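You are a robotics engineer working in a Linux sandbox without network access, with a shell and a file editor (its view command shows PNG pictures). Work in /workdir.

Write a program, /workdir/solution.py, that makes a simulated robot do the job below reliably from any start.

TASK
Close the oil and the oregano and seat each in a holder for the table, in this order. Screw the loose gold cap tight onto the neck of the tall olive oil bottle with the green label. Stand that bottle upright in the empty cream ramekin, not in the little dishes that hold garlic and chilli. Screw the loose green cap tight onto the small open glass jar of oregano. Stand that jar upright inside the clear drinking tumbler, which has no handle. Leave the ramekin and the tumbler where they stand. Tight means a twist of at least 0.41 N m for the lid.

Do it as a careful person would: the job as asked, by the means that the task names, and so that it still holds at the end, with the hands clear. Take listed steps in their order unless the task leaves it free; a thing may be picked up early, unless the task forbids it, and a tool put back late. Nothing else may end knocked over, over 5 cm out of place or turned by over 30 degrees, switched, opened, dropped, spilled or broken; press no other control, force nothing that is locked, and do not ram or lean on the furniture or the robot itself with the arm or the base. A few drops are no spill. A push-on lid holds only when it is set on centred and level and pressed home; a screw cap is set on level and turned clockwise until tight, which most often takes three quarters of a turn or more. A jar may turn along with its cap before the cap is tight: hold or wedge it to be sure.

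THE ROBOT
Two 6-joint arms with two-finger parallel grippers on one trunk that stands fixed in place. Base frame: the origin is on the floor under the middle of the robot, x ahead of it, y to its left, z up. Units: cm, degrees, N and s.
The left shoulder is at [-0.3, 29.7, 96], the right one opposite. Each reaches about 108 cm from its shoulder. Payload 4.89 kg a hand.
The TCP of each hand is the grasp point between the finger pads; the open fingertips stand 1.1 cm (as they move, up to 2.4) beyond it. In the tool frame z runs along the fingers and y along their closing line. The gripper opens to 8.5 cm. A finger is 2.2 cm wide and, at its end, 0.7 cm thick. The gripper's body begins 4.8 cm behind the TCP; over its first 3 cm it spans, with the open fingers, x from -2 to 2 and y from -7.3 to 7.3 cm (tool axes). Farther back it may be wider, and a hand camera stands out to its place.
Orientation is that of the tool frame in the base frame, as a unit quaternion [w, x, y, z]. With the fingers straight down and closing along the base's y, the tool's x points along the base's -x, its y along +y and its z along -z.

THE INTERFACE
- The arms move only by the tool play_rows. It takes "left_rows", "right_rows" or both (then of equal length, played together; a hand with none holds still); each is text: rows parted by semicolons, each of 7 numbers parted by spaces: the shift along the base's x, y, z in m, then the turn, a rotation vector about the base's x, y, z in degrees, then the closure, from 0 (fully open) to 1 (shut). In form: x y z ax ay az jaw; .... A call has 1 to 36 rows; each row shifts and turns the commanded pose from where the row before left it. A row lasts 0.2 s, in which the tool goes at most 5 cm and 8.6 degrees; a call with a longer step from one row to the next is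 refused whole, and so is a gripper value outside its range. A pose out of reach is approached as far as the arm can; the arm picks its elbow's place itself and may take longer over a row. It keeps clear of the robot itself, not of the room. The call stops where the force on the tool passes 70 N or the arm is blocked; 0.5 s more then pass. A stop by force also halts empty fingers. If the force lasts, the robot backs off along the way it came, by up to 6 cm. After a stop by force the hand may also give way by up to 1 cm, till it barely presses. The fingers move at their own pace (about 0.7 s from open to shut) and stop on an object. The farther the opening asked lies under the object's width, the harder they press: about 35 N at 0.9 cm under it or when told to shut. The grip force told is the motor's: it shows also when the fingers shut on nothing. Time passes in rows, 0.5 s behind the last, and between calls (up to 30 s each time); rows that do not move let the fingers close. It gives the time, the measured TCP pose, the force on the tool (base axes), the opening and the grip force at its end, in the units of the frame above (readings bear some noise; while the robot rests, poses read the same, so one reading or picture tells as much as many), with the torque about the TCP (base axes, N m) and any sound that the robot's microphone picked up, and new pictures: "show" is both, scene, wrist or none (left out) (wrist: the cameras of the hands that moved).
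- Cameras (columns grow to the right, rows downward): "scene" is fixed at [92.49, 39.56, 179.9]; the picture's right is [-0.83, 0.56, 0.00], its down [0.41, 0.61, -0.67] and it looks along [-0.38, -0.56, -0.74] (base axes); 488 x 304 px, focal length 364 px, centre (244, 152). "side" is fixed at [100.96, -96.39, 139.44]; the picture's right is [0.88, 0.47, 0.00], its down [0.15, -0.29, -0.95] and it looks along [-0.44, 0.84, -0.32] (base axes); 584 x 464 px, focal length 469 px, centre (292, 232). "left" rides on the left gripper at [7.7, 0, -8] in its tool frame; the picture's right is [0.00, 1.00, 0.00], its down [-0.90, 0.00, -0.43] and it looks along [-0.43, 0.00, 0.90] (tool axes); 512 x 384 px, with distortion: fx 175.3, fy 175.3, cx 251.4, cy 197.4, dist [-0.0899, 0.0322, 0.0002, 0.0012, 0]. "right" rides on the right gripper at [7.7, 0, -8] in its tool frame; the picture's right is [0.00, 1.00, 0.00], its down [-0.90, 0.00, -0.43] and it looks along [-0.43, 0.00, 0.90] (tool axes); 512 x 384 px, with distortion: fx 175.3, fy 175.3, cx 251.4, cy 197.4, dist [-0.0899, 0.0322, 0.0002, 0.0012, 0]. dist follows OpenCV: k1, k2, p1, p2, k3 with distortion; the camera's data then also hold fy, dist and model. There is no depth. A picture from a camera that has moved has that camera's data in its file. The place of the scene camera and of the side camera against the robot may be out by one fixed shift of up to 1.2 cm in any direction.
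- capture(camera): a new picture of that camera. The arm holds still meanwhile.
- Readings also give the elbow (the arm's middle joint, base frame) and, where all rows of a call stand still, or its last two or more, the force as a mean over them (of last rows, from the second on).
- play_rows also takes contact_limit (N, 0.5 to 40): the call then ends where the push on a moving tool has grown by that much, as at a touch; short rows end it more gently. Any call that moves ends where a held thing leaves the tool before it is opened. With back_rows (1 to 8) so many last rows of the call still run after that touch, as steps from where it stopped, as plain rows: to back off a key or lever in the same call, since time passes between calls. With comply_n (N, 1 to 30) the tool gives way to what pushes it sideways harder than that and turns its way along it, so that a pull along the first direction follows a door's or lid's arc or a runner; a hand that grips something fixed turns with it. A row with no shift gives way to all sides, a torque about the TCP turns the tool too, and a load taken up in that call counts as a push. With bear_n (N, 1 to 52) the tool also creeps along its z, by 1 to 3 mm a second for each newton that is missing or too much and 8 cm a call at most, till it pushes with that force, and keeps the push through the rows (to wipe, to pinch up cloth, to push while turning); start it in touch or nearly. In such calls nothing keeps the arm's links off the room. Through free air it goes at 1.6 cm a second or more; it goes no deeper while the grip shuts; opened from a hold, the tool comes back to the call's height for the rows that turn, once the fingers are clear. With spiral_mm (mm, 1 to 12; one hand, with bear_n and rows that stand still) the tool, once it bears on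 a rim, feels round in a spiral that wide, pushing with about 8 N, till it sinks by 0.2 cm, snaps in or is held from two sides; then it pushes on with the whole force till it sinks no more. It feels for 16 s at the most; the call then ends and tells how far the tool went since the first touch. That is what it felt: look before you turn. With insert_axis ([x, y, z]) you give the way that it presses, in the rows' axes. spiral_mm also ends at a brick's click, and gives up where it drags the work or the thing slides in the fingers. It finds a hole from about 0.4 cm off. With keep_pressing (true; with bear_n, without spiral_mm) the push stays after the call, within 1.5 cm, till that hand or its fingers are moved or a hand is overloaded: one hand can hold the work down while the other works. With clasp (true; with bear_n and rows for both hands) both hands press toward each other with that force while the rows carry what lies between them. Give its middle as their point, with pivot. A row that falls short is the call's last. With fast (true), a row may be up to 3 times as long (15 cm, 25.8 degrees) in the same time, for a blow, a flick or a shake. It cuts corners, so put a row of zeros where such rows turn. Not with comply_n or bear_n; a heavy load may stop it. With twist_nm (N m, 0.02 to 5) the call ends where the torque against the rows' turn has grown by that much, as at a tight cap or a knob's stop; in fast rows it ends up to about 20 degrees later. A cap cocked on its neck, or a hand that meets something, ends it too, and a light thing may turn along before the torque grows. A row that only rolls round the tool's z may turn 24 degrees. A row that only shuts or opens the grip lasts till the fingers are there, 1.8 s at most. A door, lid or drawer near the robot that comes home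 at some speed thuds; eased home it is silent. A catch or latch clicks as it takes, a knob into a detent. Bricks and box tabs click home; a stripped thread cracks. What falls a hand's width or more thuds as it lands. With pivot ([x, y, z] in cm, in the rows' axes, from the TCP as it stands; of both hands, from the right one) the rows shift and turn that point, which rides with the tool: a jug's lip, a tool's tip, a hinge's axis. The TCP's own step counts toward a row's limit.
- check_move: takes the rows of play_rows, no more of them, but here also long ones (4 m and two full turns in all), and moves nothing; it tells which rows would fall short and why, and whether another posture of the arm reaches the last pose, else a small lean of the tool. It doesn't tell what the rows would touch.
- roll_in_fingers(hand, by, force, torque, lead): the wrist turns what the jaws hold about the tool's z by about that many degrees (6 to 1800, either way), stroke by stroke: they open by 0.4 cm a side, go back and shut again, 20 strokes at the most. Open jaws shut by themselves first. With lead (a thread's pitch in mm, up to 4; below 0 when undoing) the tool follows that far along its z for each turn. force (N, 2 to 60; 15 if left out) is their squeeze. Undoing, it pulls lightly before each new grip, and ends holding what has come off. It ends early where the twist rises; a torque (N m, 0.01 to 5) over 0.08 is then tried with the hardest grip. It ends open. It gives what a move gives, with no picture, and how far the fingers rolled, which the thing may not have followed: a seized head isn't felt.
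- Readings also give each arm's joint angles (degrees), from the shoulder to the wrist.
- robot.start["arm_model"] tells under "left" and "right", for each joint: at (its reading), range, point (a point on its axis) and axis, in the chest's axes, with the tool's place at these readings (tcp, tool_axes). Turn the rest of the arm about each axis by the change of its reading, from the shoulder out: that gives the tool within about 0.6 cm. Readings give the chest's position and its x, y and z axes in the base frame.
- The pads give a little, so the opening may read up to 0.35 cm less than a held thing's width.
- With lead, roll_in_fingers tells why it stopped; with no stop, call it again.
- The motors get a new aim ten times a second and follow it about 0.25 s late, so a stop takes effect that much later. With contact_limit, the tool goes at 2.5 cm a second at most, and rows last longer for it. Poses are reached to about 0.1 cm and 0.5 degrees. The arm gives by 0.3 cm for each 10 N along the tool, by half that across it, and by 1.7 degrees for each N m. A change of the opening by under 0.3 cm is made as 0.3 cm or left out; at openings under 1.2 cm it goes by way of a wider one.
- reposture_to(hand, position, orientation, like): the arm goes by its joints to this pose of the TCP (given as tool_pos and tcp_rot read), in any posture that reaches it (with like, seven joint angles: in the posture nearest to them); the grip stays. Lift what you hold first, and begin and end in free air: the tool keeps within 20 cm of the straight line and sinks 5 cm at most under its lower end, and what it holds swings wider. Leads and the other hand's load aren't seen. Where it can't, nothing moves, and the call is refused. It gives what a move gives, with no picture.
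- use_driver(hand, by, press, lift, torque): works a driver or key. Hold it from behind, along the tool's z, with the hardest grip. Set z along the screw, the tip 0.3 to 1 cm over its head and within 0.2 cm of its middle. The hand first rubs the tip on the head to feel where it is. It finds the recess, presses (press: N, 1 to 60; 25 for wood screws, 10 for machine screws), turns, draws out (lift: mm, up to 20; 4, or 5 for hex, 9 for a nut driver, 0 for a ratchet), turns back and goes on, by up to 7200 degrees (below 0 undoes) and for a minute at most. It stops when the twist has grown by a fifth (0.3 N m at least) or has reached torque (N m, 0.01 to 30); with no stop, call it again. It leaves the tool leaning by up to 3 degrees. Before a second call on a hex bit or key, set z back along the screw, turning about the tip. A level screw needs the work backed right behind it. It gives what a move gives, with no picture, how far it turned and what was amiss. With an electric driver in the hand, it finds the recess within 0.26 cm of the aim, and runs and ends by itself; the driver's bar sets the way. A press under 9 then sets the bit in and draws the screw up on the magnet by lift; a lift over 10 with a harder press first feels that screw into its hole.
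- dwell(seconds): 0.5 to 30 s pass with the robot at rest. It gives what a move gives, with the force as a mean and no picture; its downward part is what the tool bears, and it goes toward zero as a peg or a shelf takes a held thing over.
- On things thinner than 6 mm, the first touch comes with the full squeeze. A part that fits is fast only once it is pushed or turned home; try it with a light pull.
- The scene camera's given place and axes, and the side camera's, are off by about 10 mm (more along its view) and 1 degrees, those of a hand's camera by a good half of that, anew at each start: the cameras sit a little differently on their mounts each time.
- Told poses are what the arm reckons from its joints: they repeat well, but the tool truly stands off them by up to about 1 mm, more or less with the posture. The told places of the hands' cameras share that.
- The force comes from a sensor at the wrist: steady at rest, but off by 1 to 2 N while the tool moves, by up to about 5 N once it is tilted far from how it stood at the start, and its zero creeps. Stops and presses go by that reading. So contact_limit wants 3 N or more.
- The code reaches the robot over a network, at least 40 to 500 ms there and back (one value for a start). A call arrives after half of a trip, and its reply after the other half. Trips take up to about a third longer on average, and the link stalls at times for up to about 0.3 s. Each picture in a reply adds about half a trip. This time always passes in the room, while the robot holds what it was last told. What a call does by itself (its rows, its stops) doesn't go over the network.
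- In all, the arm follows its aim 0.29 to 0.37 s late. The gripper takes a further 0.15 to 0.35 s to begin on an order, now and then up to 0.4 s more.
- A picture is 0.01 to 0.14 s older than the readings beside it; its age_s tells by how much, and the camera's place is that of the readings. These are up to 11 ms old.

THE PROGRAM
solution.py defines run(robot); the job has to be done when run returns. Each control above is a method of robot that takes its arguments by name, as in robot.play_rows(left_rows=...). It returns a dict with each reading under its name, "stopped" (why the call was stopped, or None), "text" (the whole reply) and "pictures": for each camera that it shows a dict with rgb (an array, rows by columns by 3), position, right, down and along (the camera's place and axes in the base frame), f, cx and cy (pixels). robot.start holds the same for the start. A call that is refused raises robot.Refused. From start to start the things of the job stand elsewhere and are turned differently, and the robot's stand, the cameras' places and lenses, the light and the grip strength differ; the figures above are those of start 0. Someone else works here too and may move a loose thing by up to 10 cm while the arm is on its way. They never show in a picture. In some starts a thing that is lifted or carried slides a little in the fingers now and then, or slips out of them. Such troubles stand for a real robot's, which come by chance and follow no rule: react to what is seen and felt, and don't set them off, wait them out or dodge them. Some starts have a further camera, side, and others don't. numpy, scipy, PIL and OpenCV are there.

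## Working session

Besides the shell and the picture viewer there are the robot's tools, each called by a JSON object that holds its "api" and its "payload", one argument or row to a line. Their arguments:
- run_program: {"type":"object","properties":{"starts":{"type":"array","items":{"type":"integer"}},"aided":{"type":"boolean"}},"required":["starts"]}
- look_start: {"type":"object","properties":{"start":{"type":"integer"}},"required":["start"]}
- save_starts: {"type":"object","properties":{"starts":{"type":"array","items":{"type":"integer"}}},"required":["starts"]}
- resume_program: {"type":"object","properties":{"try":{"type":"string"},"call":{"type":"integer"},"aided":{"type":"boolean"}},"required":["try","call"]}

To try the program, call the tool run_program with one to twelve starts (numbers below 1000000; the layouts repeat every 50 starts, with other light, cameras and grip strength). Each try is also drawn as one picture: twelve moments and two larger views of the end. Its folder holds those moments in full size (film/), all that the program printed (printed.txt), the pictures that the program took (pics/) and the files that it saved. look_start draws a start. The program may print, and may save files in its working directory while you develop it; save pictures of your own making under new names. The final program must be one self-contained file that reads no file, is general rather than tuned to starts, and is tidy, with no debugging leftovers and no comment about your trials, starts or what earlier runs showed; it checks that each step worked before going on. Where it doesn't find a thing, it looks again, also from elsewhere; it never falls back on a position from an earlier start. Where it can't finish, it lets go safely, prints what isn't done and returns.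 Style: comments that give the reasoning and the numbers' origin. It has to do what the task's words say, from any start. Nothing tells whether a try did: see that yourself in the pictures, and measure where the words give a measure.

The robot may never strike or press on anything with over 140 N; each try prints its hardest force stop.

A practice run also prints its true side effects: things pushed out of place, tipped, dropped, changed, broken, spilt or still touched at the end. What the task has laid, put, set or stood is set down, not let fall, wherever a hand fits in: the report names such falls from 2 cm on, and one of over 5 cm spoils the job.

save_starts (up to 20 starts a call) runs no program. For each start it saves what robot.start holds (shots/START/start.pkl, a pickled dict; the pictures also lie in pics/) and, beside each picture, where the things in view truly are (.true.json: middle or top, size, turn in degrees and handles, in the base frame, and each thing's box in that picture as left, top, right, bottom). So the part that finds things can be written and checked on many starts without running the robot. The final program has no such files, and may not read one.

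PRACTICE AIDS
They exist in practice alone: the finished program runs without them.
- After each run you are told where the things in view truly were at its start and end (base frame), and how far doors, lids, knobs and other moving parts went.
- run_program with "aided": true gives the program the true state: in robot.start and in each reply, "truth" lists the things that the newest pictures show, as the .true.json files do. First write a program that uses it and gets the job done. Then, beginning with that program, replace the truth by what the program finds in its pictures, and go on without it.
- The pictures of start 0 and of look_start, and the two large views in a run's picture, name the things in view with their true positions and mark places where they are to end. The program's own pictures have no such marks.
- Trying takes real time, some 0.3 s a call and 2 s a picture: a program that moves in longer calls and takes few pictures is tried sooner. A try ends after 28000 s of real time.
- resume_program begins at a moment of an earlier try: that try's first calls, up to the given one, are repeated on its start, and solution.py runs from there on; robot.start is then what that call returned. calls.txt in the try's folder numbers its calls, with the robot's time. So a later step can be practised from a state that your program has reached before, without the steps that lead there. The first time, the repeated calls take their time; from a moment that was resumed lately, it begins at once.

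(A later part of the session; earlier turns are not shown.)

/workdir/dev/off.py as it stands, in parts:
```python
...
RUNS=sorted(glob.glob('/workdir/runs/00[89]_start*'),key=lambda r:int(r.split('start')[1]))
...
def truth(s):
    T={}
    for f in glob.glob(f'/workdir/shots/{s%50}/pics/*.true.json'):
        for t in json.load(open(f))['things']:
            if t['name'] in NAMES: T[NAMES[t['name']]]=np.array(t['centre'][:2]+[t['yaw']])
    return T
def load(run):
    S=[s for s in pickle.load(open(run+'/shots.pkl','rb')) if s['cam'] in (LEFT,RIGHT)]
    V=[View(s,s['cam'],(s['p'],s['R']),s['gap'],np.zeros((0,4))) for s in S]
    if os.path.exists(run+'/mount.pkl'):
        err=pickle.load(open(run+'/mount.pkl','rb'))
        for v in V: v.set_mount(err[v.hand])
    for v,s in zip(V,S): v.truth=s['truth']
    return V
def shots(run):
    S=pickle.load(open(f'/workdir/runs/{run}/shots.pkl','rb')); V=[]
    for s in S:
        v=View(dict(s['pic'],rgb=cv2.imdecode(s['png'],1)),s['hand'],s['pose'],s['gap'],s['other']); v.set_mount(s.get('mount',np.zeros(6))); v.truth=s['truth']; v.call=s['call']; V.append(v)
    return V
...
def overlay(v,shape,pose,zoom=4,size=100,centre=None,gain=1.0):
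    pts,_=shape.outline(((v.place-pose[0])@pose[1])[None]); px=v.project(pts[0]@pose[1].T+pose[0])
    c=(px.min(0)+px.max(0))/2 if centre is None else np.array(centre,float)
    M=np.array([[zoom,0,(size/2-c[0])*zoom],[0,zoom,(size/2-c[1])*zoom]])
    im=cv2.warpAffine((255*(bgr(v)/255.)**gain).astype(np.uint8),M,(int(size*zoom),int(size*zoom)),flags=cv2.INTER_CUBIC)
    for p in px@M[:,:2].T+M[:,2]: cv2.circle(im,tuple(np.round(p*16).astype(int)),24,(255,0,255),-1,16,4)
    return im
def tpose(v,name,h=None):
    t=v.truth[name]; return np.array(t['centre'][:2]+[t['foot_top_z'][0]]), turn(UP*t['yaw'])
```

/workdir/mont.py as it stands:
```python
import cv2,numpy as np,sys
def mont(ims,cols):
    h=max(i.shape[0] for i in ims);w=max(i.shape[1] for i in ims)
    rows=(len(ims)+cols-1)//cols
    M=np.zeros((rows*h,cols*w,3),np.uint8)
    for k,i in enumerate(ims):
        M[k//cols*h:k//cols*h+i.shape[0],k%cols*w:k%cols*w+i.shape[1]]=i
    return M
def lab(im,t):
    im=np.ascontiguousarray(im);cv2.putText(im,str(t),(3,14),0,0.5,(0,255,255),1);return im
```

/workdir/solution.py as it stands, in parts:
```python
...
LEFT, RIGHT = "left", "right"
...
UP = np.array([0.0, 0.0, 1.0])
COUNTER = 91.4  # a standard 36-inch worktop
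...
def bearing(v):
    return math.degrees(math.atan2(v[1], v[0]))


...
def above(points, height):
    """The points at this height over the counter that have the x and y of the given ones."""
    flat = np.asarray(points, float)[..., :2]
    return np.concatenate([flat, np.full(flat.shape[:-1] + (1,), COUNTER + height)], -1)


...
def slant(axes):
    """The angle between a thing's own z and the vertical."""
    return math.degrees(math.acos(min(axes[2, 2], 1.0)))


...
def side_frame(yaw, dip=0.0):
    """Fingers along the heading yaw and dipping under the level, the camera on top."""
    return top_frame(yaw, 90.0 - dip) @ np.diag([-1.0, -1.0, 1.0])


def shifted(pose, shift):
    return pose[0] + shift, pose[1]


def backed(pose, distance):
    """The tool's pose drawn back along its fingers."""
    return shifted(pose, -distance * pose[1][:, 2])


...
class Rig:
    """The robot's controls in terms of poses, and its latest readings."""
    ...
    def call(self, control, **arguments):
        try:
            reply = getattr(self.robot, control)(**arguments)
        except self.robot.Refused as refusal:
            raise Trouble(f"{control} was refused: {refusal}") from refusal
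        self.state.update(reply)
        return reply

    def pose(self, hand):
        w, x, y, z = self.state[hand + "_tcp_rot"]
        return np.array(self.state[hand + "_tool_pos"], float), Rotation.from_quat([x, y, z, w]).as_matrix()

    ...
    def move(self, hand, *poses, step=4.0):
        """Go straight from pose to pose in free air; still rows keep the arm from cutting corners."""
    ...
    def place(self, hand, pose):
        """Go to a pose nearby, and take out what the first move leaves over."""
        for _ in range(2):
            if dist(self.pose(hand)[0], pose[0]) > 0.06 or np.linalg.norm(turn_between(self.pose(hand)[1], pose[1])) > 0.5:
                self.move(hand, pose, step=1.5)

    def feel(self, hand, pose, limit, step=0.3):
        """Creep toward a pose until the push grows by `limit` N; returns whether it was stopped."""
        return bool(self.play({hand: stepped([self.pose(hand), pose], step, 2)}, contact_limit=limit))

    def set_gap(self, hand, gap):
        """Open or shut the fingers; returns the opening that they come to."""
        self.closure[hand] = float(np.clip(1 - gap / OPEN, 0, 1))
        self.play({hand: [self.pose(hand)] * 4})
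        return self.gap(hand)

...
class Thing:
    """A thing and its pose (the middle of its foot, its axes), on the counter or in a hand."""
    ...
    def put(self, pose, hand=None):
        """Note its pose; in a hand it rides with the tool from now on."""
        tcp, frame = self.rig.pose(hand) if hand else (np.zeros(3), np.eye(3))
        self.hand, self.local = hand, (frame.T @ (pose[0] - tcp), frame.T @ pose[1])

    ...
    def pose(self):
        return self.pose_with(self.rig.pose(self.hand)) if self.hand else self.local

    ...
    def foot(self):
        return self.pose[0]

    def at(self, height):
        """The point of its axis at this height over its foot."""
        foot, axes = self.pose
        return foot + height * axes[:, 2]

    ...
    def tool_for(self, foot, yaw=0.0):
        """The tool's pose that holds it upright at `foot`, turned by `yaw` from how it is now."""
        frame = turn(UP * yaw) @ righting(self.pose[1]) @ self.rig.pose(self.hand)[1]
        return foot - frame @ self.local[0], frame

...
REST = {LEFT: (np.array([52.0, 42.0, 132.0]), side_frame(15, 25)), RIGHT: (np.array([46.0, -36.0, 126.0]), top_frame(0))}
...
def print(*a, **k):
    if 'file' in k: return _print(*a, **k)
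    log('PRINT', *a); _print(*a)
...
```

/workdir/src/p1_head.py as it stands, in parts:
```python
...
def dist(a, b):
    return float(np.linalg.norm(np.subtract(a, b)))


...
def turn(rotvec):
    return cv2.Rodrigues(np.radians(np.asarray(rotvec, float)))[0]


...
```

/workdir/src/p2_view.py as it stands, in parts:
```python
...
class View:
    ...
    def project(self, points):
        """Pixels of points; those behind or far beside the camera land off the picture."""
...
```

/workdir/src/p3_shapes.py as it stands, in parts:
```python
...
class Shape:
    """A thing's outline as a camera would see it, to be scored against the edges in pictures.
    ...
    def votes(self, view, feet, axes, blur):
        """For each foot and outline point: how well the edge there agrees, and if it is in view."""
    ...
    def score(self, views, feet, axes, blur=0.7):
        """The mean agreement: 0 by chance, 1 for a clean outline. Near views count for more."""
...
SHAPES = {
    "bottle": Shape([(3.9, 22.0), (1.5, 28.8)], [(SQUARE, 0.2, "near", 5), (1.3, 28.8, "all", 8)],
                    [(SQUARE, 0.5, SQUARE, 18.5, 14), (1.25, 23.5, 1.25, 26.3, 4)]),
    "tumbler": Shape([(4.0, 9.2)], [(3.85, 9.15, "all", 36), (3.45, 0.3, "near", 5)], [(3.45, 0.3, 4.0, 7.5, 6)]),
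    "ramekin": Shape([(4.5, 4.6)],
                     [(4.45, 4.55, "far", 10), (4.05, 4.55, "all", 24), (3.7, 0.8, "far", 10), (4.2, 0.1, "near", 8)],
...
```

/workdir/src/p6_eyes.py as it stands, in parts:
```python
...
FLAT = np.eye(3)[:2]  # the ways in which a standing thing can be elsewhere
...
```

View /workdir/v/a.png

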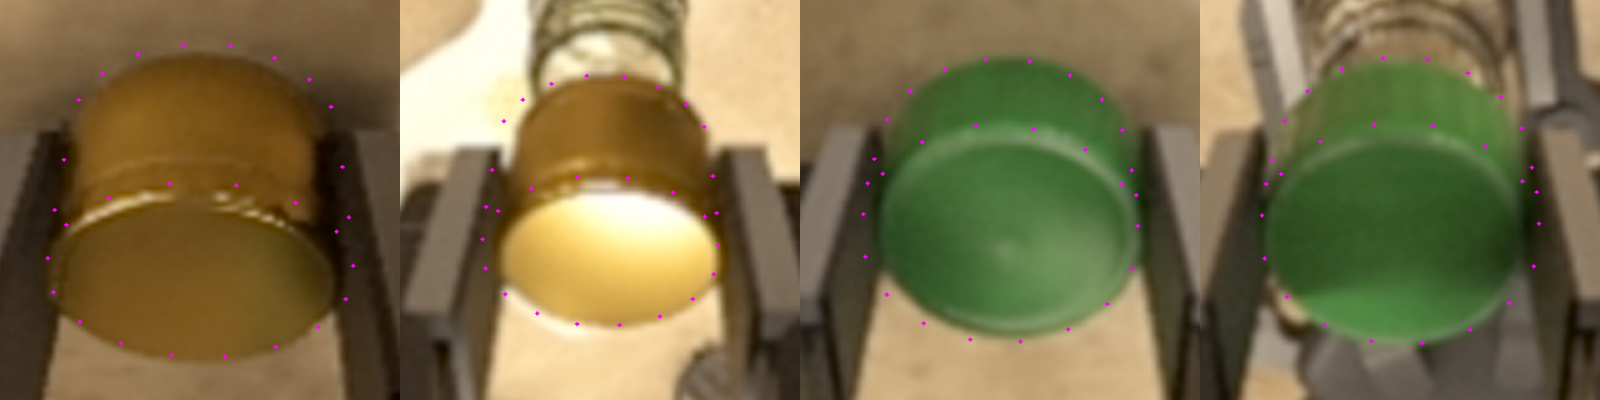

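View /workdir/v/b.png

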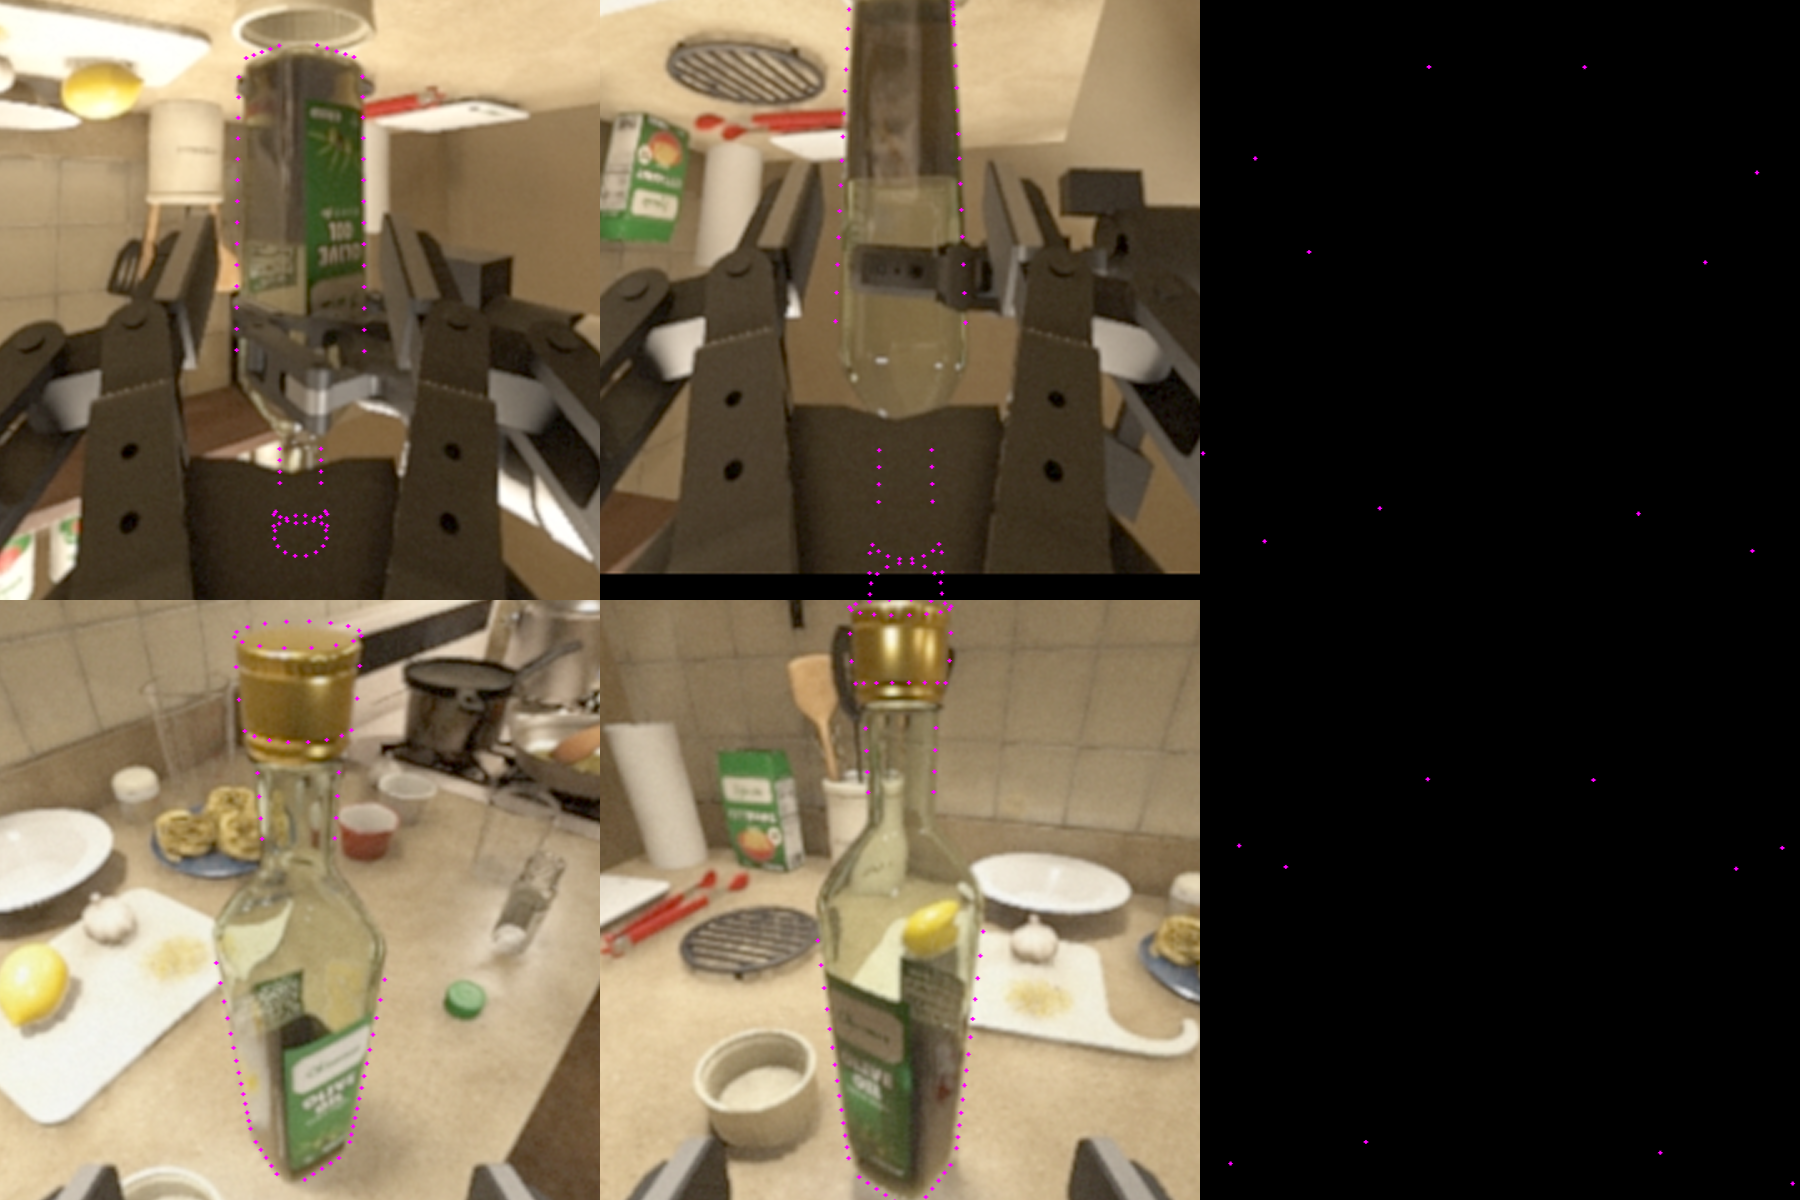

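```bash
cd /workdir; cat build.sh; sed -n 84,92p runs/010_start1/calls.txt | cut -c1-200
cat > dev/exp_head.py <<'EOF'

np.set_printoptions(precision=2, suppress=True, linewidth=200)
def _name(t):
    if t['name'] == 'lid': return 'gold cap' if min(t['size'][:2]) < 3.6 else 'green cap'
    return {'olive oil bottle': 'bottle', 'spice jar': 'jar'}.get(t['name'], t['name'])
def tru(rig, cam='scene'):
    r = rig.call('capture', camera=cam)
    return {_name(t): t for t in r['truth']}
def extra(rep):
    return [l for l in rep['text'].split('\n') if not l.startswith(('left_', 'right_', 'chest', 'clock', 'left joint', 'right joint', 'stopped', 'truth')) and l.strip()]
EOF
cat > dev/exp1.py <<'EOF'
def run(robot):
    rig = Rig(robot); rig.closure = {LEFT: 1.0, RIGHT: 0.4}
    rig.move(RIGHT, backed(rig.pose(RIGHT), 3), REST[RIGHT])
    rig.set_gap(LEFT, 8.5)
    p = rig.pose(LEFT); yaw = bearing(p[1][:, 2])
    rig.move(LEFT, backed(p, 9))
    T = tru(rig); b = np.array(T['bottle']['centre']); r = np.array(T['ramekin']['centre'])
    F = side_frame(yaw, 0); g = (above(b, 25.2) - 0.8 * F[:, 2], F)
    rig.set_gap(LEFT, 5.5)
    rig.move(LEFT, backed(g, 9), g); rig.place(LEFT, g)
    print('gap', rig.set_gap(LEFT, 0), rig.state['left_force'], rig.state['left_wrist_torque'])
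    rig.call('capture', camera='left')
    bottle = Thing('bottle', rig); bottle.put((above(b, 0), np.eye(3)), LEFT)
    def rep(tag):
        T = tru(rig); t = T['bottle']
        print(tag, 'foot', bottle.foot, f'sl {slant(bottle.pose[1]):.1f}', 'mid err', bottle.at(14.4) - t['centre'], t['tilt'], t['foot_top_z'], 'ram', T['ramekin']['centre'], 'F', rig.state['left_force'], 'T', rig.state['left_wrist_torque'])
        return np.array(T['ramekin']['centre'])
    rig.move(LEFT, shifted(rig.pose(LEFT), 6.3 * UP), step=1.0); rep('lifted')
    rig.move(LEFT, bottle.tool_for(above(r, 6.3), 5 - yaw), step=2.5); r = rep('over')
    for off in ((0, 0), (0.35, 0), (0, 0.35), (-0.35, -0.35), (0.7, 0), (0, -0.7)):
        rig.move(LEFT, bottle.tool_for(above(r[:2] + off, 6.3)), step=0.6)
        rig.move(LEFT, shifted(rig.pose(LEFT), above(r[:2] + off, 6.3) - bottle.foot))
        rig.feel(LEFT, shifted(rig.pose(LEFT), -7 * UP), 4)
        r2 = rep(f'off {off}')
        if bottle.foot[2] > COUNTER + 2:
            t0 = rig.state['clock']
            rp = rig.call('play_rows', left_rows=';'.join(['0 0 0 0 0 0 1'] * 3), bear_n=8, spiral_mm=6, insert_axis=[0, 0, -1])
            print('   spiral', rp['stopped'], extra(rp), round(rig.state['clock'] - t0, 1))
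            r2 = rep('   after')
        r = r2
        rig.move(LEFT, shifted(rig.pose(LEFT), (COUNTER + 6.3 - bottle.foot[2]) * UP), step=0.6)
EOF
cat > exp.sh <<'EOF'
#!/bin/sh
cat src/p*.py dev/exp_head.py dev/$1.py > solution.py
EOF
chmod +x exp.sh; ./exp.sh exp1
```

```text
#!/bin/bash
cd /workdir; cat src/p*.py > solution.py
[ "$1" = dev ] && cat dev/harness.py >> solution.py
python3 -m py_compile solution.py; wc -l solution.py
84 159.4 s play_rows
85 188.3 s roll_in_fingers
86 188.4 s capture
87 190.2 s play_rows
88 193.2 s play_rows
89 195.2 s play_rows
90 200.3 s play_rows
91 204.4 s play_rows
92 204.5 s capture
```

{"api": "resume_program", "payload": {
  "try": "010_start1",
  "call": 87,
  "aided": true
}}

```text
start 1: the program ran to its end; ended at 318 s after 54 calls; force stops 0; side effects: oil bottle is still touched; picture: runs/011_start1/film.png
truly, at the start (base frame, cm): olive oil bottle middle [72.8, -0.9, 105.8], turned -141.0 degrees; ramekin middle [69.9, 23.1, 93.7], turned 155.0 degrees; spice jar middle [65.1, -22.0, 96.4], turned -14.0 degrees; tumbler middle [71.8, -34.5, 96.0], turned 105.0 degrees
truly, at the end (base frame, cm): olive oil bottle middle [69.6, 23.3, 112.1], turned -84.0 degrees; ramekin middle [69.7, 23.4, 93.7], turned 155.0 degrees; spice jar middle [65.1, -22.0, 96.4], turned -14.0 degrees; tumbler middle [71.8, -34.5, 96.0], turned 105.0 degrees; lid middle [69.6, 23.1, 125.8], turned 51.0 degrees; lemon middle [96.0, 16.0, 95.4], turned -60.0 degrees; chopping board middle [94.7, 6.0, 92.0], turned -87.0 degrees; trivet middle [93.5, 40.0, 92.3], turned -90.0 degrees; lid middle [65.0, -10.0, 92.3], turned -90.0 degrees
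truly, parts that move: back left burner knob turns from 0 (shut) to 165 (open) degrees: 0 at the start, 0 to 0 on the way, 0 at the end; top drawer slides from 0 (shut) to 575 (open) mm: 0 at the start, 0 to 0 on the way, 0 at the end
rr [ 0.06 -0.05  0.03] 0 [95.6, 124.5] ram [69.9, 23.1, 93.7] F [0.6, -2.1, -2.0] T [-0.01, 0.41, 0.25]
   spiral stopped in row 3 (left hand): it sank and bears again, or is held from two sides; the commanded pose is now the measured one ['the left tool went since the first touch: [-0.14, -0.13, -3.42]'] 8.0
   after foot [70.15 23.19 92.18] sl 0.3 mid err [ 0.1  -0.05 -0.02] 0 [92.2, 121.0] ram [70.0, 23.2, 93.7] F [1.4, -1.2, -1.1] T [0.02, 0.31, 0.2]
off (0, 0.35) foot [70.1  23.57 95.6 ] sl 0.4 mid err [ 0.11 -0.07 -0.  ] 0 [95.6, 124.4] ram [69.9, 23.2, 93.7] F [1.5, -1.7, -1.7] T [0.05, 0.29, 0.21]
   spiral stopped in row 3 (left hand): it sank and bears again, or is held from two sides; the commanded pose is now the measured one ['the left tool went since the first touch: [-0.15, -0.22, -3.41]'] 8.1
   after foot [69.78 23.19 92.18] sl 0.2 mid err [-0.02 -0.06 -0.02] 0 [92.2, 121.0] ram [69.8, 23.4, 93.7] F [0.9, -1.0, -1.2] T [0.06, 0.29, 0.13]
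off (-0.35, -0.35) foot [69.56 23.1  95.6 ] sl 0.2 mid err [ 0.06 -0.06 -0.  ] 0 [95.6, 124.4] ram [69.8, 23.4, 93.7] F [1.9, -0.7, -2.3] T [0.07, 0.25, 0.15]
   spiral stopped in row 3 (left hand): it sank and bears again, or is held from two sides; the commanded pose is now the measured one ['the left tool went since the first touch: [0.07, 0.14, -3.41]'] 6.6
   after foot [69.72 23.23 92.2 ] sl 0.3 mid err [ 0.07 -0.13  0.  ] 0 [92.2, 121.0] ram [69.7, 23.4, 93.7] F [1.9, -1.2, -1.3] T [0.03, 0.28, 0.2]
off (0.7, 0) foot [70.41 23.43 95.71] sl 0.2 mid err [-0.03 -0.04  0.01] 0 [95.7, 124.5] ram [69.7, 23.4, 93.7] F [0.9, -1.6, -1.7] T [0.02, 0.32, 0.17]
   spiral stopped in row 3 (left hand): it sank and bears again, or is held from two sides; the commanded pose is now the measured one ['the left tool went since the first touch: [-0.54, -0.04, -3.52]'] 19.7
   after foot [69.69 23.31 92.2 ] sl 0.4 mid err [ 0.05 -0.1  -0.  ] 0 [92.2, 121.0] ram [69.7, 23.5, 93.7] F [1.4, -1.9, -1.2] T [0.02, 0.32, 0.24]
off (0, -0.7) foot [69.7  22.79 95.67] sl 0.3 mid err [-0.02 -0.12 -0.03] 0 [95.7, 124.5] ram [69.7, 23.5, 93.7] F [1.8, -1.0, -1.7] T [0.05, 0.25, 0.21]
   spiral stopped in row 3 (left hand): it sank and bears again, or is held from two sides; the commanded pose is now the measured one ['the left tool went since the first touch: [-0.03, 0.15, -3.44]'] 6.7
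   after foot [69.64 23.23 92.18] sl 0.3 mid err [ 0.06 -0.05 -0.02] 1 [92.2, 121.1] ram [69.7, 23.4, 93.7] F [1.1, -0.7, -1.0] T [0.03, 0.28, 0.17]
```

```bash
cd /workdir; head -8 runs/011_start1/printed.txt; ls runs/011_start1/pics | head -30; cat runs/011_start1/calls.txt | tail -50 | head -20
```

```text
gap 2.68 [0.2, -2.3, 0.7] [0.14, 0.09, 0.17]
lifted foot [ 72.4  -15.56  97.69] sl 0.2 mid err [-0.06 -0.07 -0.01] 0 [97.7, 126.5] ram [69.9, 23.1, 93.7] F [1.0, -1.6, -5.7] T [0.14, 0.1, 0.07]
over foot [69.85 23.03 97.69] sl 0.2 mid err [-0.02 -0.04 -0.01] 0 [97.7, 126.5] ram [69.9, 23.1, 93.7] F [1.3, -1.8, -4.5] T [0.07, 0.3, 0.25]
off (0, 0) foot [69.93 23.1  92.2 ] sl 0.3 mid err [-0.02 -0.06  0.  ] 0 [92.2, 121.0] ram [69.9, 23.1, 93.7] F [1.6, -1.7, -1.6] T [-0.02, 0.3, 0.21]
off (0.35, 0) foot [70.27 23.18 95.63] sl 0.3 mid err [ 0.06 -0.05  0.03] 0 [95.6, 124.5] ram [69.9, 23.1, 93.7] F [0.6, -2.1, -2.0] T [-0.01, 0.41, 0.25]
   spiral stopped in row 3 (left hand): it sank and bears again, or is held from two sides; the commanded pose is now the measured one ['the left tool went since the first touch: [-0.14, -0.13, -3.42]'] 8.0
   after foot [70.15 23.19 92.18] sl 0.3 mid err [ 0.1  -0.05 -0.02] 0 [92.2, 121.0] ram [70.0, 23.2, 93.7] F [1.4, -1.2, -1.1] T [0.02, 0.31, 0.2]
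off (0, 0.35) foot [70.1  23.57 95.6 ] sl 0.4 mid err [ 0.11 -0.07 -0.  ] 0 [95.6, 124.4] ram [69.9, 23.2, 93.7] F [1.5, -1.7, -1.7] T [0.05, 0.29, 0.21]
114_scene.json
114_scene.png
120_left.json
120_left.png
123_scene.json
123_scene.png
125_scene.json
125_scene.png
129_scene.json
129_scene.png
134_scene.json
134_scene.png
136_scene.json
136_scene.png
141_scene.json
141_scene.png
143_scene.json
143_scene.png
148_scene.json
148_scene.png
150_scene.json
150_scene.png
155_scene.json
155_scene.png
158_scene.json
158_scene.png
163_scene.json
163_scene.png
165_scene.json
165_scene.png
92 199.4 s play_rows
93 202.0 s play_rows
94 203.4 s play_rows
95 204.8 s play_rows
96 206.7 s play_rows
97 206.8 s capture
98 209.5 s play_rows
99 209.6 s capture
100 214.0 s play_rows
101 214.1 s capture
102 215.6 s play_rows
103 216.9 s play_rows
104 221.9 s play_rows
105 222.0 s capture
106 225.2 s play_rows
107 226.6 s play_rows
108 228.0 s play_rows
109 230.6 s play_rows
110 230.7 s capture
111 238.6 s play_rows
```

View /workdir/runs/011_start1/pics/120_left.png

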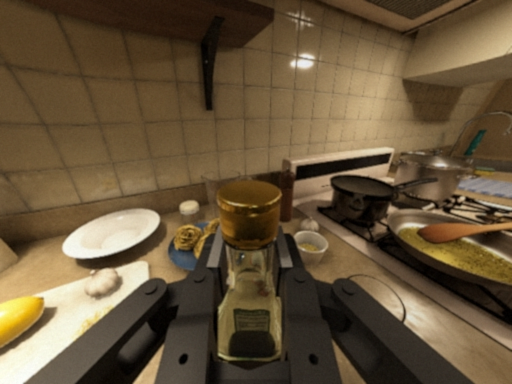

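```bash
cd /workdir; cat dev/fake.py dev/t6.py; cat > dev/a3.py <<'EOF'
from off import *
import collections
C=collections.Counter()
for r in RUNS:
    V=load(r)
    C[len(V)]+=1
print(C)
for r in ('010_start0','010_start1','010_start5'):
    V=shots(r); 
    for n in SHAPES:
        print(r,n,[(i,round(dist(v.place,v.truth[n]['centre']))) for i,v in enumerate(V) if n in v.truth and dist(v.place,v.truth[n]['centre'])<28])
EOF
cd dev; python a3.py
```

```text
exec(open('/workdir/dev/off.py').read())
ST=pickle.load(open('/workdir/shots/0/start.pkl','rb'))
class FakeRobot:
    class Refused(Exception): pass
    start=ST
def offsets():
    O={}
    for s in range(40):
        if os.path.exists(f'/workdir/v/off{s}.pkl'): O[s]=pickle.load(open(f'/workdir/v/off{s}.pkl','rb'))
    return O
def layout(s,off=None):
    T=truth(s); off=offsets()[s] if off is None else off
    L={n:(above(T[n],0),turn(UP*T[n][2]) if n=='bottle' else np.eye(3)) for n in T}
    L['gold cap']=(above(off+[63,0],0),np.eye(3)); L['green cap']=(above(off+[65,-15],0),np.eye(3))
    return L,55+off[0],[above(off+[89.5,-45],0),above(off+[88.5,-33],0)]
class Sim:
    """kinematic stand-in: poses follow the rows; fingers stop on known widths"""
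    class Refused(Exception): pass
    def __init__(s):
        s.start=dict(ST); s.arms={h:Arm(ST,h) for h in (LEFT,RIGHT)}; s.q={h:s.arms[h].zero.copy() for h in s.arms}
        s.pose={h:s.arms[h].chain(s.q[h])[0] for h in s.arms}; s.gap={LEFT:8.5,RIGHT:8.5}; s.t=0;s.n=0;s.pics=0;s.job=None;s.start.update(s.rep())
    def rep(s,stopped=None,**k):
        r={'stopped':stopped,**k}; s.n+=1
        for h in s.arms:
            x,y,z,w=Rotation.from_matrix(s.pose[h][1]).as_quat()
            r.update({h+'_tool_pos':s.pose[h][0],h+'_tcp_rot':[w,x,y,z],h+'_joint angles':np.insert(s.q[h],2,0),h+'_finger_gap':s.gap[h],h+'_force':[0,0,0],h+'_wrist_torque':[0,0,0],h+'_gripper_force':0})
        return r
    def play_rows(s,contact_limit=None,**k):
        for h in s.arms:
            if h+'_rows' not in k: continue
            rows=np.array([[float(v) for v in r.split()] for r in k[h+'_rows'].split(';')]); assert len(rows)<=36
            s.t+=.2*len(rows)+.5
            held=[t for t in s.job.things.values() if t.hand==h]
            for r in rows:
                assert np.linalg.norm(r[:3])<=.05 and np.linalg.norm(r[3:6])<=8.6,r
                p=(s.pose[h][0]+100*r[:3],turn(r[3:6])@s.pose[h][1]); q=s.arms[h].solve(p,s.q[h])
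                if q is None: return s.rep('out of reach')
                s.pose[h],s.q[h]=p,q; s.gap[h]=8.5*(1-r[6])
                for t in s.job.things.values():
                    if t.grips and h in t.grips and t.local and (t.hand==h or dist(t.at(t.grips[h][0]),p[0])<2.5): s.gap[h]=max(s.gap[h],t.grips[h][2])
                if contact_limit and held:
                    f=held[0].pose_with(p)[0]; z=0
                    for t in s.job.things.values():
                        if t is not held[0] and dist(t.foot[:2],f[:2])<.5: z={'ramekin':.8,'tumbler':1.3,'bottle':27.5,'jar':8.9}[t.name]
                    if r[2]<0 and f[2]<COUNTER+z+.15 or r[2]>0: return s.rep('touch')
        return s.rep()
    def reposture_to(s,hand,position,orientation,like):
        s.q[hand]=np.array(like)[Arm.JOINTS]; s.pose[hand]=s.arms[hand].chain(s.q[hand])[0]; return s.rep()
    def roll_in_fingers(s,**k): return s.rep('torque',**{'fingers rolled':260})
def simulate(L,edge,D,verbose=False):
    sim=Sim(); job=Job(sim); sim.job=job; E=job.eyes
    def look(h): sim.pics+=1
    job.rig.capture=look;E.look=look
    def survey():
        E._sweep(); job.planner.edge=edge; job.planner.dishes=D
        for n,t in job.things.items():
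            if t.local is None: t.put(L[n])
    E.survey=survey;E.seek=lambda t,v:0.;E.confirm=lambda t,v:True;E.in_hand=lambda t,v:None
    Shape.fit=lambda s,views,pose,*a,**k:(1,pose)
    if verbose:
        mv=job.rig.move
        def move(h,*poses,**k): print('   ',h,[(p[0].round(0).tolist(),round(bearing(p[1][:,2] if h==LEFT else -p[1][:,0])),round(slant(-p[1]))) for p in poses]); return mv(h,*poses,**k)
        job.rig.move=move
    job.do(); return sim
exec(open('/workdir/dev/fake.py').read())
for s in ([int(a) for a in sys.argv[1].split(',')] if sys.argv[1][0]!='%' else list(offsets())[int(sys.argv[1][1])::2]):
    t=time.time(); print(s,end=' '); sim=simulate(*layout(s),len(sys.argv)==3); print(f'    calls {sim.n} pics {sim.pics} t {sim.t:.0f} cpu {time.time()-t:.0f}',flush=True)
Counter({12: 24})
010_start0 bottle [(13, 28), (14, 24), (15, 24), (16, 20), (17, 12), (18, 12), (20, 16), (21, 22), (22, 22), (23, 21), (24, 20), (25, 20), (26, 12), (27, 12), (30, 28), (31, 25), (32, 27), (33, 25), (34, 13), (35, 20), (40, 21), (41, 24), (42, 23), (43, 22), (44, 22), (45, 24), (51, 24), (66, 24), (70, 24), (85, 24), (89, 24)]
010_start0 tumbler [(49, 24), (50, 24), (68, 24), (69, 24), (87, 24), (88, 24)]
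010_start0 ramekin [(12, 27), (14, 27), (16, 24), (17, 23), (19, 27), (21, 27), (22, 22), (42, 26), (43, 25), (44, 25)]
010_start0 green cap [(13, 21), (18, 25), (20, 21), (21, 23), (22, 16), (24, 28), (25, 25), (26, 23), (27, 23), (33, 22), (36, 24), (37, 24), (38, 21), (39, 13), (40, 28), (41, 26), (42, 21), (43, 16), (44, 16), (45, 13), (46, 13), (47, 13), (48, 15), (51, 25), (52, 27), (66, 25), (67, 27), (70, 25), (71, 27), (85, 25), (86, 27), (89, 25), (90, 27)]
010_start0 gold cap [(12, 24), (13, 24), (15, 27), (16, 24), (17, 24), (19, 24), (20, 24), (21, 21), (22, 13), (24, 25), (25, 27), (26, 23), (27, 23), (28, 13), (29, 13), (30, 13), (31, 13), (33, 27), (34, 9), (35, 16), (40, 19), (41, 22), (42, 26), (43, 26), (44, 26), (45, 22), (51, 22), (53, 27), (56, 19), (58, 17), (60, 17), (66, 22), (70, 22), (72, 27), (75, 19), (77, 20), (79, 21), (85, 22), (89, 22), (91, 27)]
010_start0 jar [(13, 21), (16, 28), (17, 25), (18, 21), (20, 21), (21, 24), (22, 19), (23, 25), (24, 28), (25, 25), (26, 20), (27, 20), (33, 22), (36, 26), (37, 27), (38, 22), (39, 18), (42, 20), (43, 13), (44, 13), (45, 23), (46, 23), (47, 20), (48, 17), (51, 24), (52, 24), (53, 25), (66, 24), (67, 24), (70, 24), (71, 24), (72, 25), (85, 24), (86, 24), (89, 24), (90, 24), (91, 25)]
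010_start1 bottle [(12, 22), (13, 22), (14, 18), (15, 11), (16, 11), (18, 17), (19, 23), (20, 23), (21, 22), (22, 21), (23, 18), (24, 11), (25, 11), (28, 27), (29, 25), (30, 28), (31, 24), (32, 11), (33, 28), (34, 24), (35, 11), (36, 11), (49, 23), (50, 22), (51, 18), (52, 11), (53, 27), (54, 24), (55, 11), (56, 11), (59, 26), (63, 28), (69, 26), (71, 23), (72, 22), (73, 18), (74, 11), (75, 27), (76, 24), (77, 11), (78, 28), (79, 24), (80, 11), (81, 18)]
010_start1 tumbler [(70, 24), (83, 24), (85, 26), (89, 23), (90, 23), (92, 25), (93, 20), (94, 25), (95, 24), (96, 24), (98, 25), (100, 23), (101, 27), (103, 28)]
010_start1 ramekin [(12, 27), (14, 25), (15, 28), (35, 27), (36, 25), (51, 27), (52, 24), (56, 28), (74, 28), (80, 28), (81, 27)]
010_start1 green cap [(15, 27), (16, 24), (18, 21), (19, 22), (20, 16), (22, 28), (23, 24), (24, 23), (25, 23), (31, 23), (34, 23), (54, 23), (69, 24), (70, 24), (76, 23), (79, 23), (82, 24), (83, 24), (84, 21), (85, 13), (88, 28), (89, 19), (90, 19), (91, 13), (92, 13), (93, 13), (94, 13), (95, 17), (96, 26), (97, 21), (98, 20), (99, 21), (100, 13), (101, 13), (102, 13), (103, 13), (104, 13)]
010_start1 gold cap [(12, 28), (14, 24), (15, 23), (17, 24), (18, 24), (19, 21), (20, 13), (22, 24), (23, 24), (24, 20), (25, 20), (26, 13), (27, 13), (28, 13), (29, 13), (31, 28), (32, 8), (34, 27), (35, 8), (36, 8), (39, 21), (41, 20), (43, 20), (49, 15), (50, 19), (51, 16), (52, 8), (54, 28), (55, 8), (56, 8), (57, 27), (59, 13), (61, 17), (63, 17), (69, 26), (71, 19), (72, 15), (73, 16), (74, 8), (76, 28), (77, 8), (79, 28), (80, 8), (81, 15)]
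010_start1 jar [(16, 22), (18, 22), (19, 27), (20, 24), (22, 26), (23, 24), (24, 21), (25, 21), (31, 27), (34, 27), (54, 27), (69, 25), (70, 17), (76, 27), (79, 27), (82, 25), (83, 17), (84, 19), (85, 13), (86, 27), (87, 27), (88, 19), (89, 12), (90, 12), (91, 23), (92, 23), (93, 20), (94, 17), (95, 21), (97, 24), (98, 24), (99, 25), (100, 17), (101, 17), (102, 17), (103, 17), (104, 17)]
010_start5 bottle [(12, 25), (13, 25), (14, 21), (15, 13), (16, 13), (30, 18), (31, 24), (32, 25), (33, 25), (46, 22), (47, 24), (48, 22), (49, 22), (50, 25), (51, 25), (52, 21), (53, 13), (54, 13), (57, 25), (58, 22), (59, 24), (60, 22), (61, 16)]
010_start5 tumbler [(47, 25), (48, 27), (49, 24)]
010_start5 ramekin [(32, 26)]
010_start5 green cap [(14, 25), (15, 24), (16, 25), (29, 26), (30, 19), (31, 20), (32, 14), (46, 25), (48, 27), (49, 22), (52, 25), (53, 24), (54, 24), (59, 24), (60, 21)]
010_start5 gold cap [(12, 27), (14, 25), (15, 27), (29, 21), (30, 21), (31, 18), (32, 10), (46, 21), (47, 21), (48, 18), (49, 10), (51, 25), (52, 25), (53, 21), (54, 21), (55, 10), (56, 10), (57, 10), (58, 10), (60, 24), (61, 8)]
010_start5 jar [(16, 27), (46, 26), (47, 24), (48, 23), (49, 19), (53, 25), (54, 25)]
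```

```bash
cd /workdir; cat > dev/cal.py <<'EOF'
from off import *
import off
def groups(name,runs,keep=lambda v:True,far=30):
    G=[]
    for r in runs:
        D={}
        for v in VS[r]:
            t=v.truth.get(name)
            if not t or t['tilt']>0 or dist(v.place,t['centre'])>far or not keep(v): continue
            if name.endswith('cap') and t['centre'][2]>COUNTER+1.2 and dist(t['centre'],v.pose[0])>3: continue
            px=v.project(np.array(t['centre']))
            if abs(px[0]-256)>170 or abs(px[1]-192)>150: continue
            D.setdefault(tuple(t['centre'])+(t['yaw'],),[]).append(v)
        for k,vs in D.items():
            vs=vs[:8]
            G.append([vs,(np.array([k[0],k[1],k[2]-SHAPES[name].height/2]),turn(UP*k[3]))])
    return G
def total(shape,G,blur=0.7):
    s=w=0
    for vs,pose,*_ in G:
        for v in vs:
            a,seen=shape.votes(v,pose[0][None],pose[1],blur); s+=a.sum(); w+=seen.sum()
    return s/w
def optimise(make,p,G,steps=(0.1,0.05,0.025,0.025)):
    p=dict(p); T=[g[1][0].copy() for g in G]
    print('start',round(total(make(**p),G),3),len(G),sum(len(g[0]) for g in G))
    for st in steps:
        sh=make(**p)
        for g,t in zip(G,T):
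            L=np.array(list(itertools.product(np.arange(-.2,.21,.025),repeat=2)))@FLAT
            sc=sh.score(g[0],t+L,g[1][1])-0.5*(L**2).sum(1); g[1]=(t+L[sc.argmax()],g[1][1])
        for k in p:
            c=[p[k]+st*i for i in (0,-1,1,-2,2,-3,3,-4,4)]
            p[k]=round(c[int(np.argmax([total(make(**{**p,k:x}),G) for x in c]))],3)
        print(st,round(total(make(**p),G),3),p)
    print('offsets',np.array([g[1][0]-t for g,t in zip(G,T)])[:,:2].std(0))
    return p
R3=['010_start0','010_start1','010_start5']; VS={r:shots(r) for r in R3}
EOF
cat > dev/cal1.py <<'EOF'
from cal import *
for n,r,h in (('gold cap',1.62,2.0),('green cap',1.95,1.8)):
    mk=lambda rt,zt,rf,zf,rw: Shape([(r,h)],[(rt,zt,'all',16),(rf,zf,'near',8)],[(rw,0.3,rw,h-0.3,2)])
    optimise(mk,dict(rt=r-.05,zt=h-.05,rf=r,zf=0.05,rw=r),groups(n,R3))
mk=lambda r1,z1,r2,z2,r3,z3,r4,z4,rw,rn0,rn1: Shape([(2.15,10)],[(r1,z1,'far',8),(r2,z2,'near',5),(r3,z3,'near',6),(r4,z4,'near',3)],[(rw,0.3,rw,7.5,10),(rn0,8.4,rn1,9.8,2)])
optimise(mk,dict(r1=1.6,z1=10,r2=1.55,z2=10,r3=2.1,z3=.4,r4=2.1,z4=5.6,rw=2.1,rn0=1.8,rn1=1.7),groups('jar',R3,lambda v:'green cap' not in v.truth or dist(v.truth['green cap']['centre'][:2],v.truth['jar']['centre'][:2])>3))
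mk=lambda r1,z1,r2,z2,r3,z3,r4,z4,w0,w1: Shape([(4.5, 4.6)],[(r1,z1,"far",10),(r2,z2,"all",24),(r3,z3,"far",10),(r4,z4,"near",8)],[(w0,0.5,w1,4.2,3)])
optimise(mk,dict(r1=4.45,z1=4.55,r2=4.05,z2=4.55,r3=3.7,z3=.8,r4=4.2,z4=.1,w0=4.25,w1=4.4),groups('ramekin',R3,lambda v:'bottle' not in v.truth or dist(v.truth['bottle']['centre'][:2],v.truth['ramekin']['centre'][:2])>6,40))
mk=lambda r1,z1,r2,z2,w0,w1:Shape([(4.0, 9.2)], [(r1,z1, "all", 36), (r2,z2, "near", 5)], [(w0, 0.3, w1, 7.5, 6)])
optimise(mk,dict(r1=3.85,z1=9.15,r2=3.45,z2=.3,w0=3.45,w1=4.0),groups('tumbler',R3,far=35))
EOF
cd dev; time python cal1.py
cat > a4.py <<'EOF'
from off import *
A=shots('010_start5'); B=shots('010_start1')
sh=SHAPES['bottle']
ims=[overlay(v,sh,tpose(v,'bottle'),2.6,260,gain=0.7) for v in (B[12],B[13],B[14],A[50],A[51],A[52])]
cv2.imwrite('/workdir/v/b.png',mont(ims,3))
EOF
python a4.py
```

```text
start 0.765 10 23
0.1 0.833 {'rt': 1.57, 'zt': 1.95, 'rf': 1.52, 'zf': -0.05, 'rw': 1.62}
0.05 0.835 {'rt': 1.52, 'zt': 1.95, 'rf': 1.52, 'zf': 0.0, 'rw': 1.62}
0.025 0.836 {'rt': 1.52, 'zt': 1.95, 'rf': 1.52, 'zf': 0.025, 'rw': 1.62}
0.025 0.836 {'rt': 1.52, 'zt': 1.95, 'rf': 1.52, 'zf': 0.025, 'rw': 1.62}
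offsets [0.1  0.12]
start 0.819 8 29
0.1 0.882 {'rt': 1.8, 'zt': 1.75, 'rf': 1.95, 'zf': 0.05, 'rw': 1.95}
0.05 0.883 {'rt': 1.8, 'zt': 1.75, 'rf': 1.95, 'zf': 0.1, 'rw': 1.95}
0.025 0.884 {'rt': 1.775, 'zt': 1.75, 'rf': 1.95, 'zf': 0.1, 'rw': 1.95}
0.025 0.883 {'rt': 1.775, 'zt': 1.75, 'rf': 1.95, 'zf': 0.1, 'rw': 1.95}
offsets [0.03 0.09]
start 0.575 5 32
0.1 0.65 {'r1': 1.6, 'z1': 10.0, 'r2': 1.45, 'z2': 10.0, 'r3': 2.1, 'z3': 0.4, 'r4': 2.1, 'z4': 5.6, 'rw': 2.1, 'rn0': 1.8, 'rn1': 1.7}
0.05 0.656 {'r1': 1.65, 'z1': 10.0, 'r2': 1.45, 'z2': 10.0, 'r3': 2.1, 'z3': 0.35, 'r4': 2.05, 'z4': 5.6, 'rw': 2.1, 'rn0': 1.85, 'rn1': 1.75}
0.025 0.664 {'r1': 1.675, 'z1': 10.0, 'r2': 1.45, 'z2': 10.0, 'r3': 2.1, 'z3': 0.375, 'r4': 1.95, 'z4': 5.5, 'rw': 2.125, 'rn0': 1.875, 'rn1': 1.725}
0.025 0.666 {'r1': 1.675, 'z1': 10.025, 'r2': 1.45, 'z2': 10.025, 'r3': 2.1, 'z3': 0.4, 'r4': 1.9, 'z4': 5.425, 'rw': 2.125, 'rn0': 1.875, 'rn1': 1.725}
offsets [0.07 0.11]
start 0.676 4 21
0.1 0.72 {'r1': 4.05, 'z1': 4.65, 'r2': 4.35, 'z2': 4.55, 'r3': 3.7, 'z3': 1.0, 'r4': 4.2, 'z4': 0.1, 'w0': 4.15, 'w1': 4.4}
0.05 0.722 {'r1': 4.0, 'z1': 4.65, 'r2': 4.3, 'z2': 4.5, 'r3': 3.6, 'z3': 1.1, 'r4': 4.2, 'z4': 0.1, 'w0': 4.15, 'w1': 4.4}
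0.025 0.723 {'r1': 4.0, 'z1': 4.625, 'r2': 4.325, 'z2': 4.5, 'r3': 3.525, 'z3': 1.125, 'r4': 4.2, 'z4': 0.1, 'w0': 4.15, 'w1': 4.4}
0.025 0.722 {'r1': 4.0, 'z1': 4.625, 'r2': 4.325, 'z2': 4.5, 'r3': 3.475, 'z3': 1.175, 'r4': 4.2, 'z4': 0.1, 'w0': 4.15, 'w1': 4.4}
offsets [0.01 0.04]
start 0.691 3 19
0.1 0.712 {'r1': 3.85, 'z1': 9.15, 'r2': 3.45, 'z2': -0.1, 'w0': 3.35, 'w1': 3.9}
0.05 0.715 {'r1': 3.85, 'z1': 9.15, 'r2': 3.25, 'z2': -0.25, 'w0': 3.35, 'w1': 3.9}
0.025 0.716 {'r1': 3.85, 'z1': 9.175, 'r2': 3.2, 'z2': -0.275, 'w0': 3.35, 'w1': 3.9}
0.025 0.717 {'r1': 3.85, 'z1': 9.175, 'r2': 3.15, 'z2': -0.375, 'w0': 3.325, 'w1': 3.9}
offsets [0.05 0.04]
real	0m23.221s
user	0m21.663s
sys	0m1.727s
```

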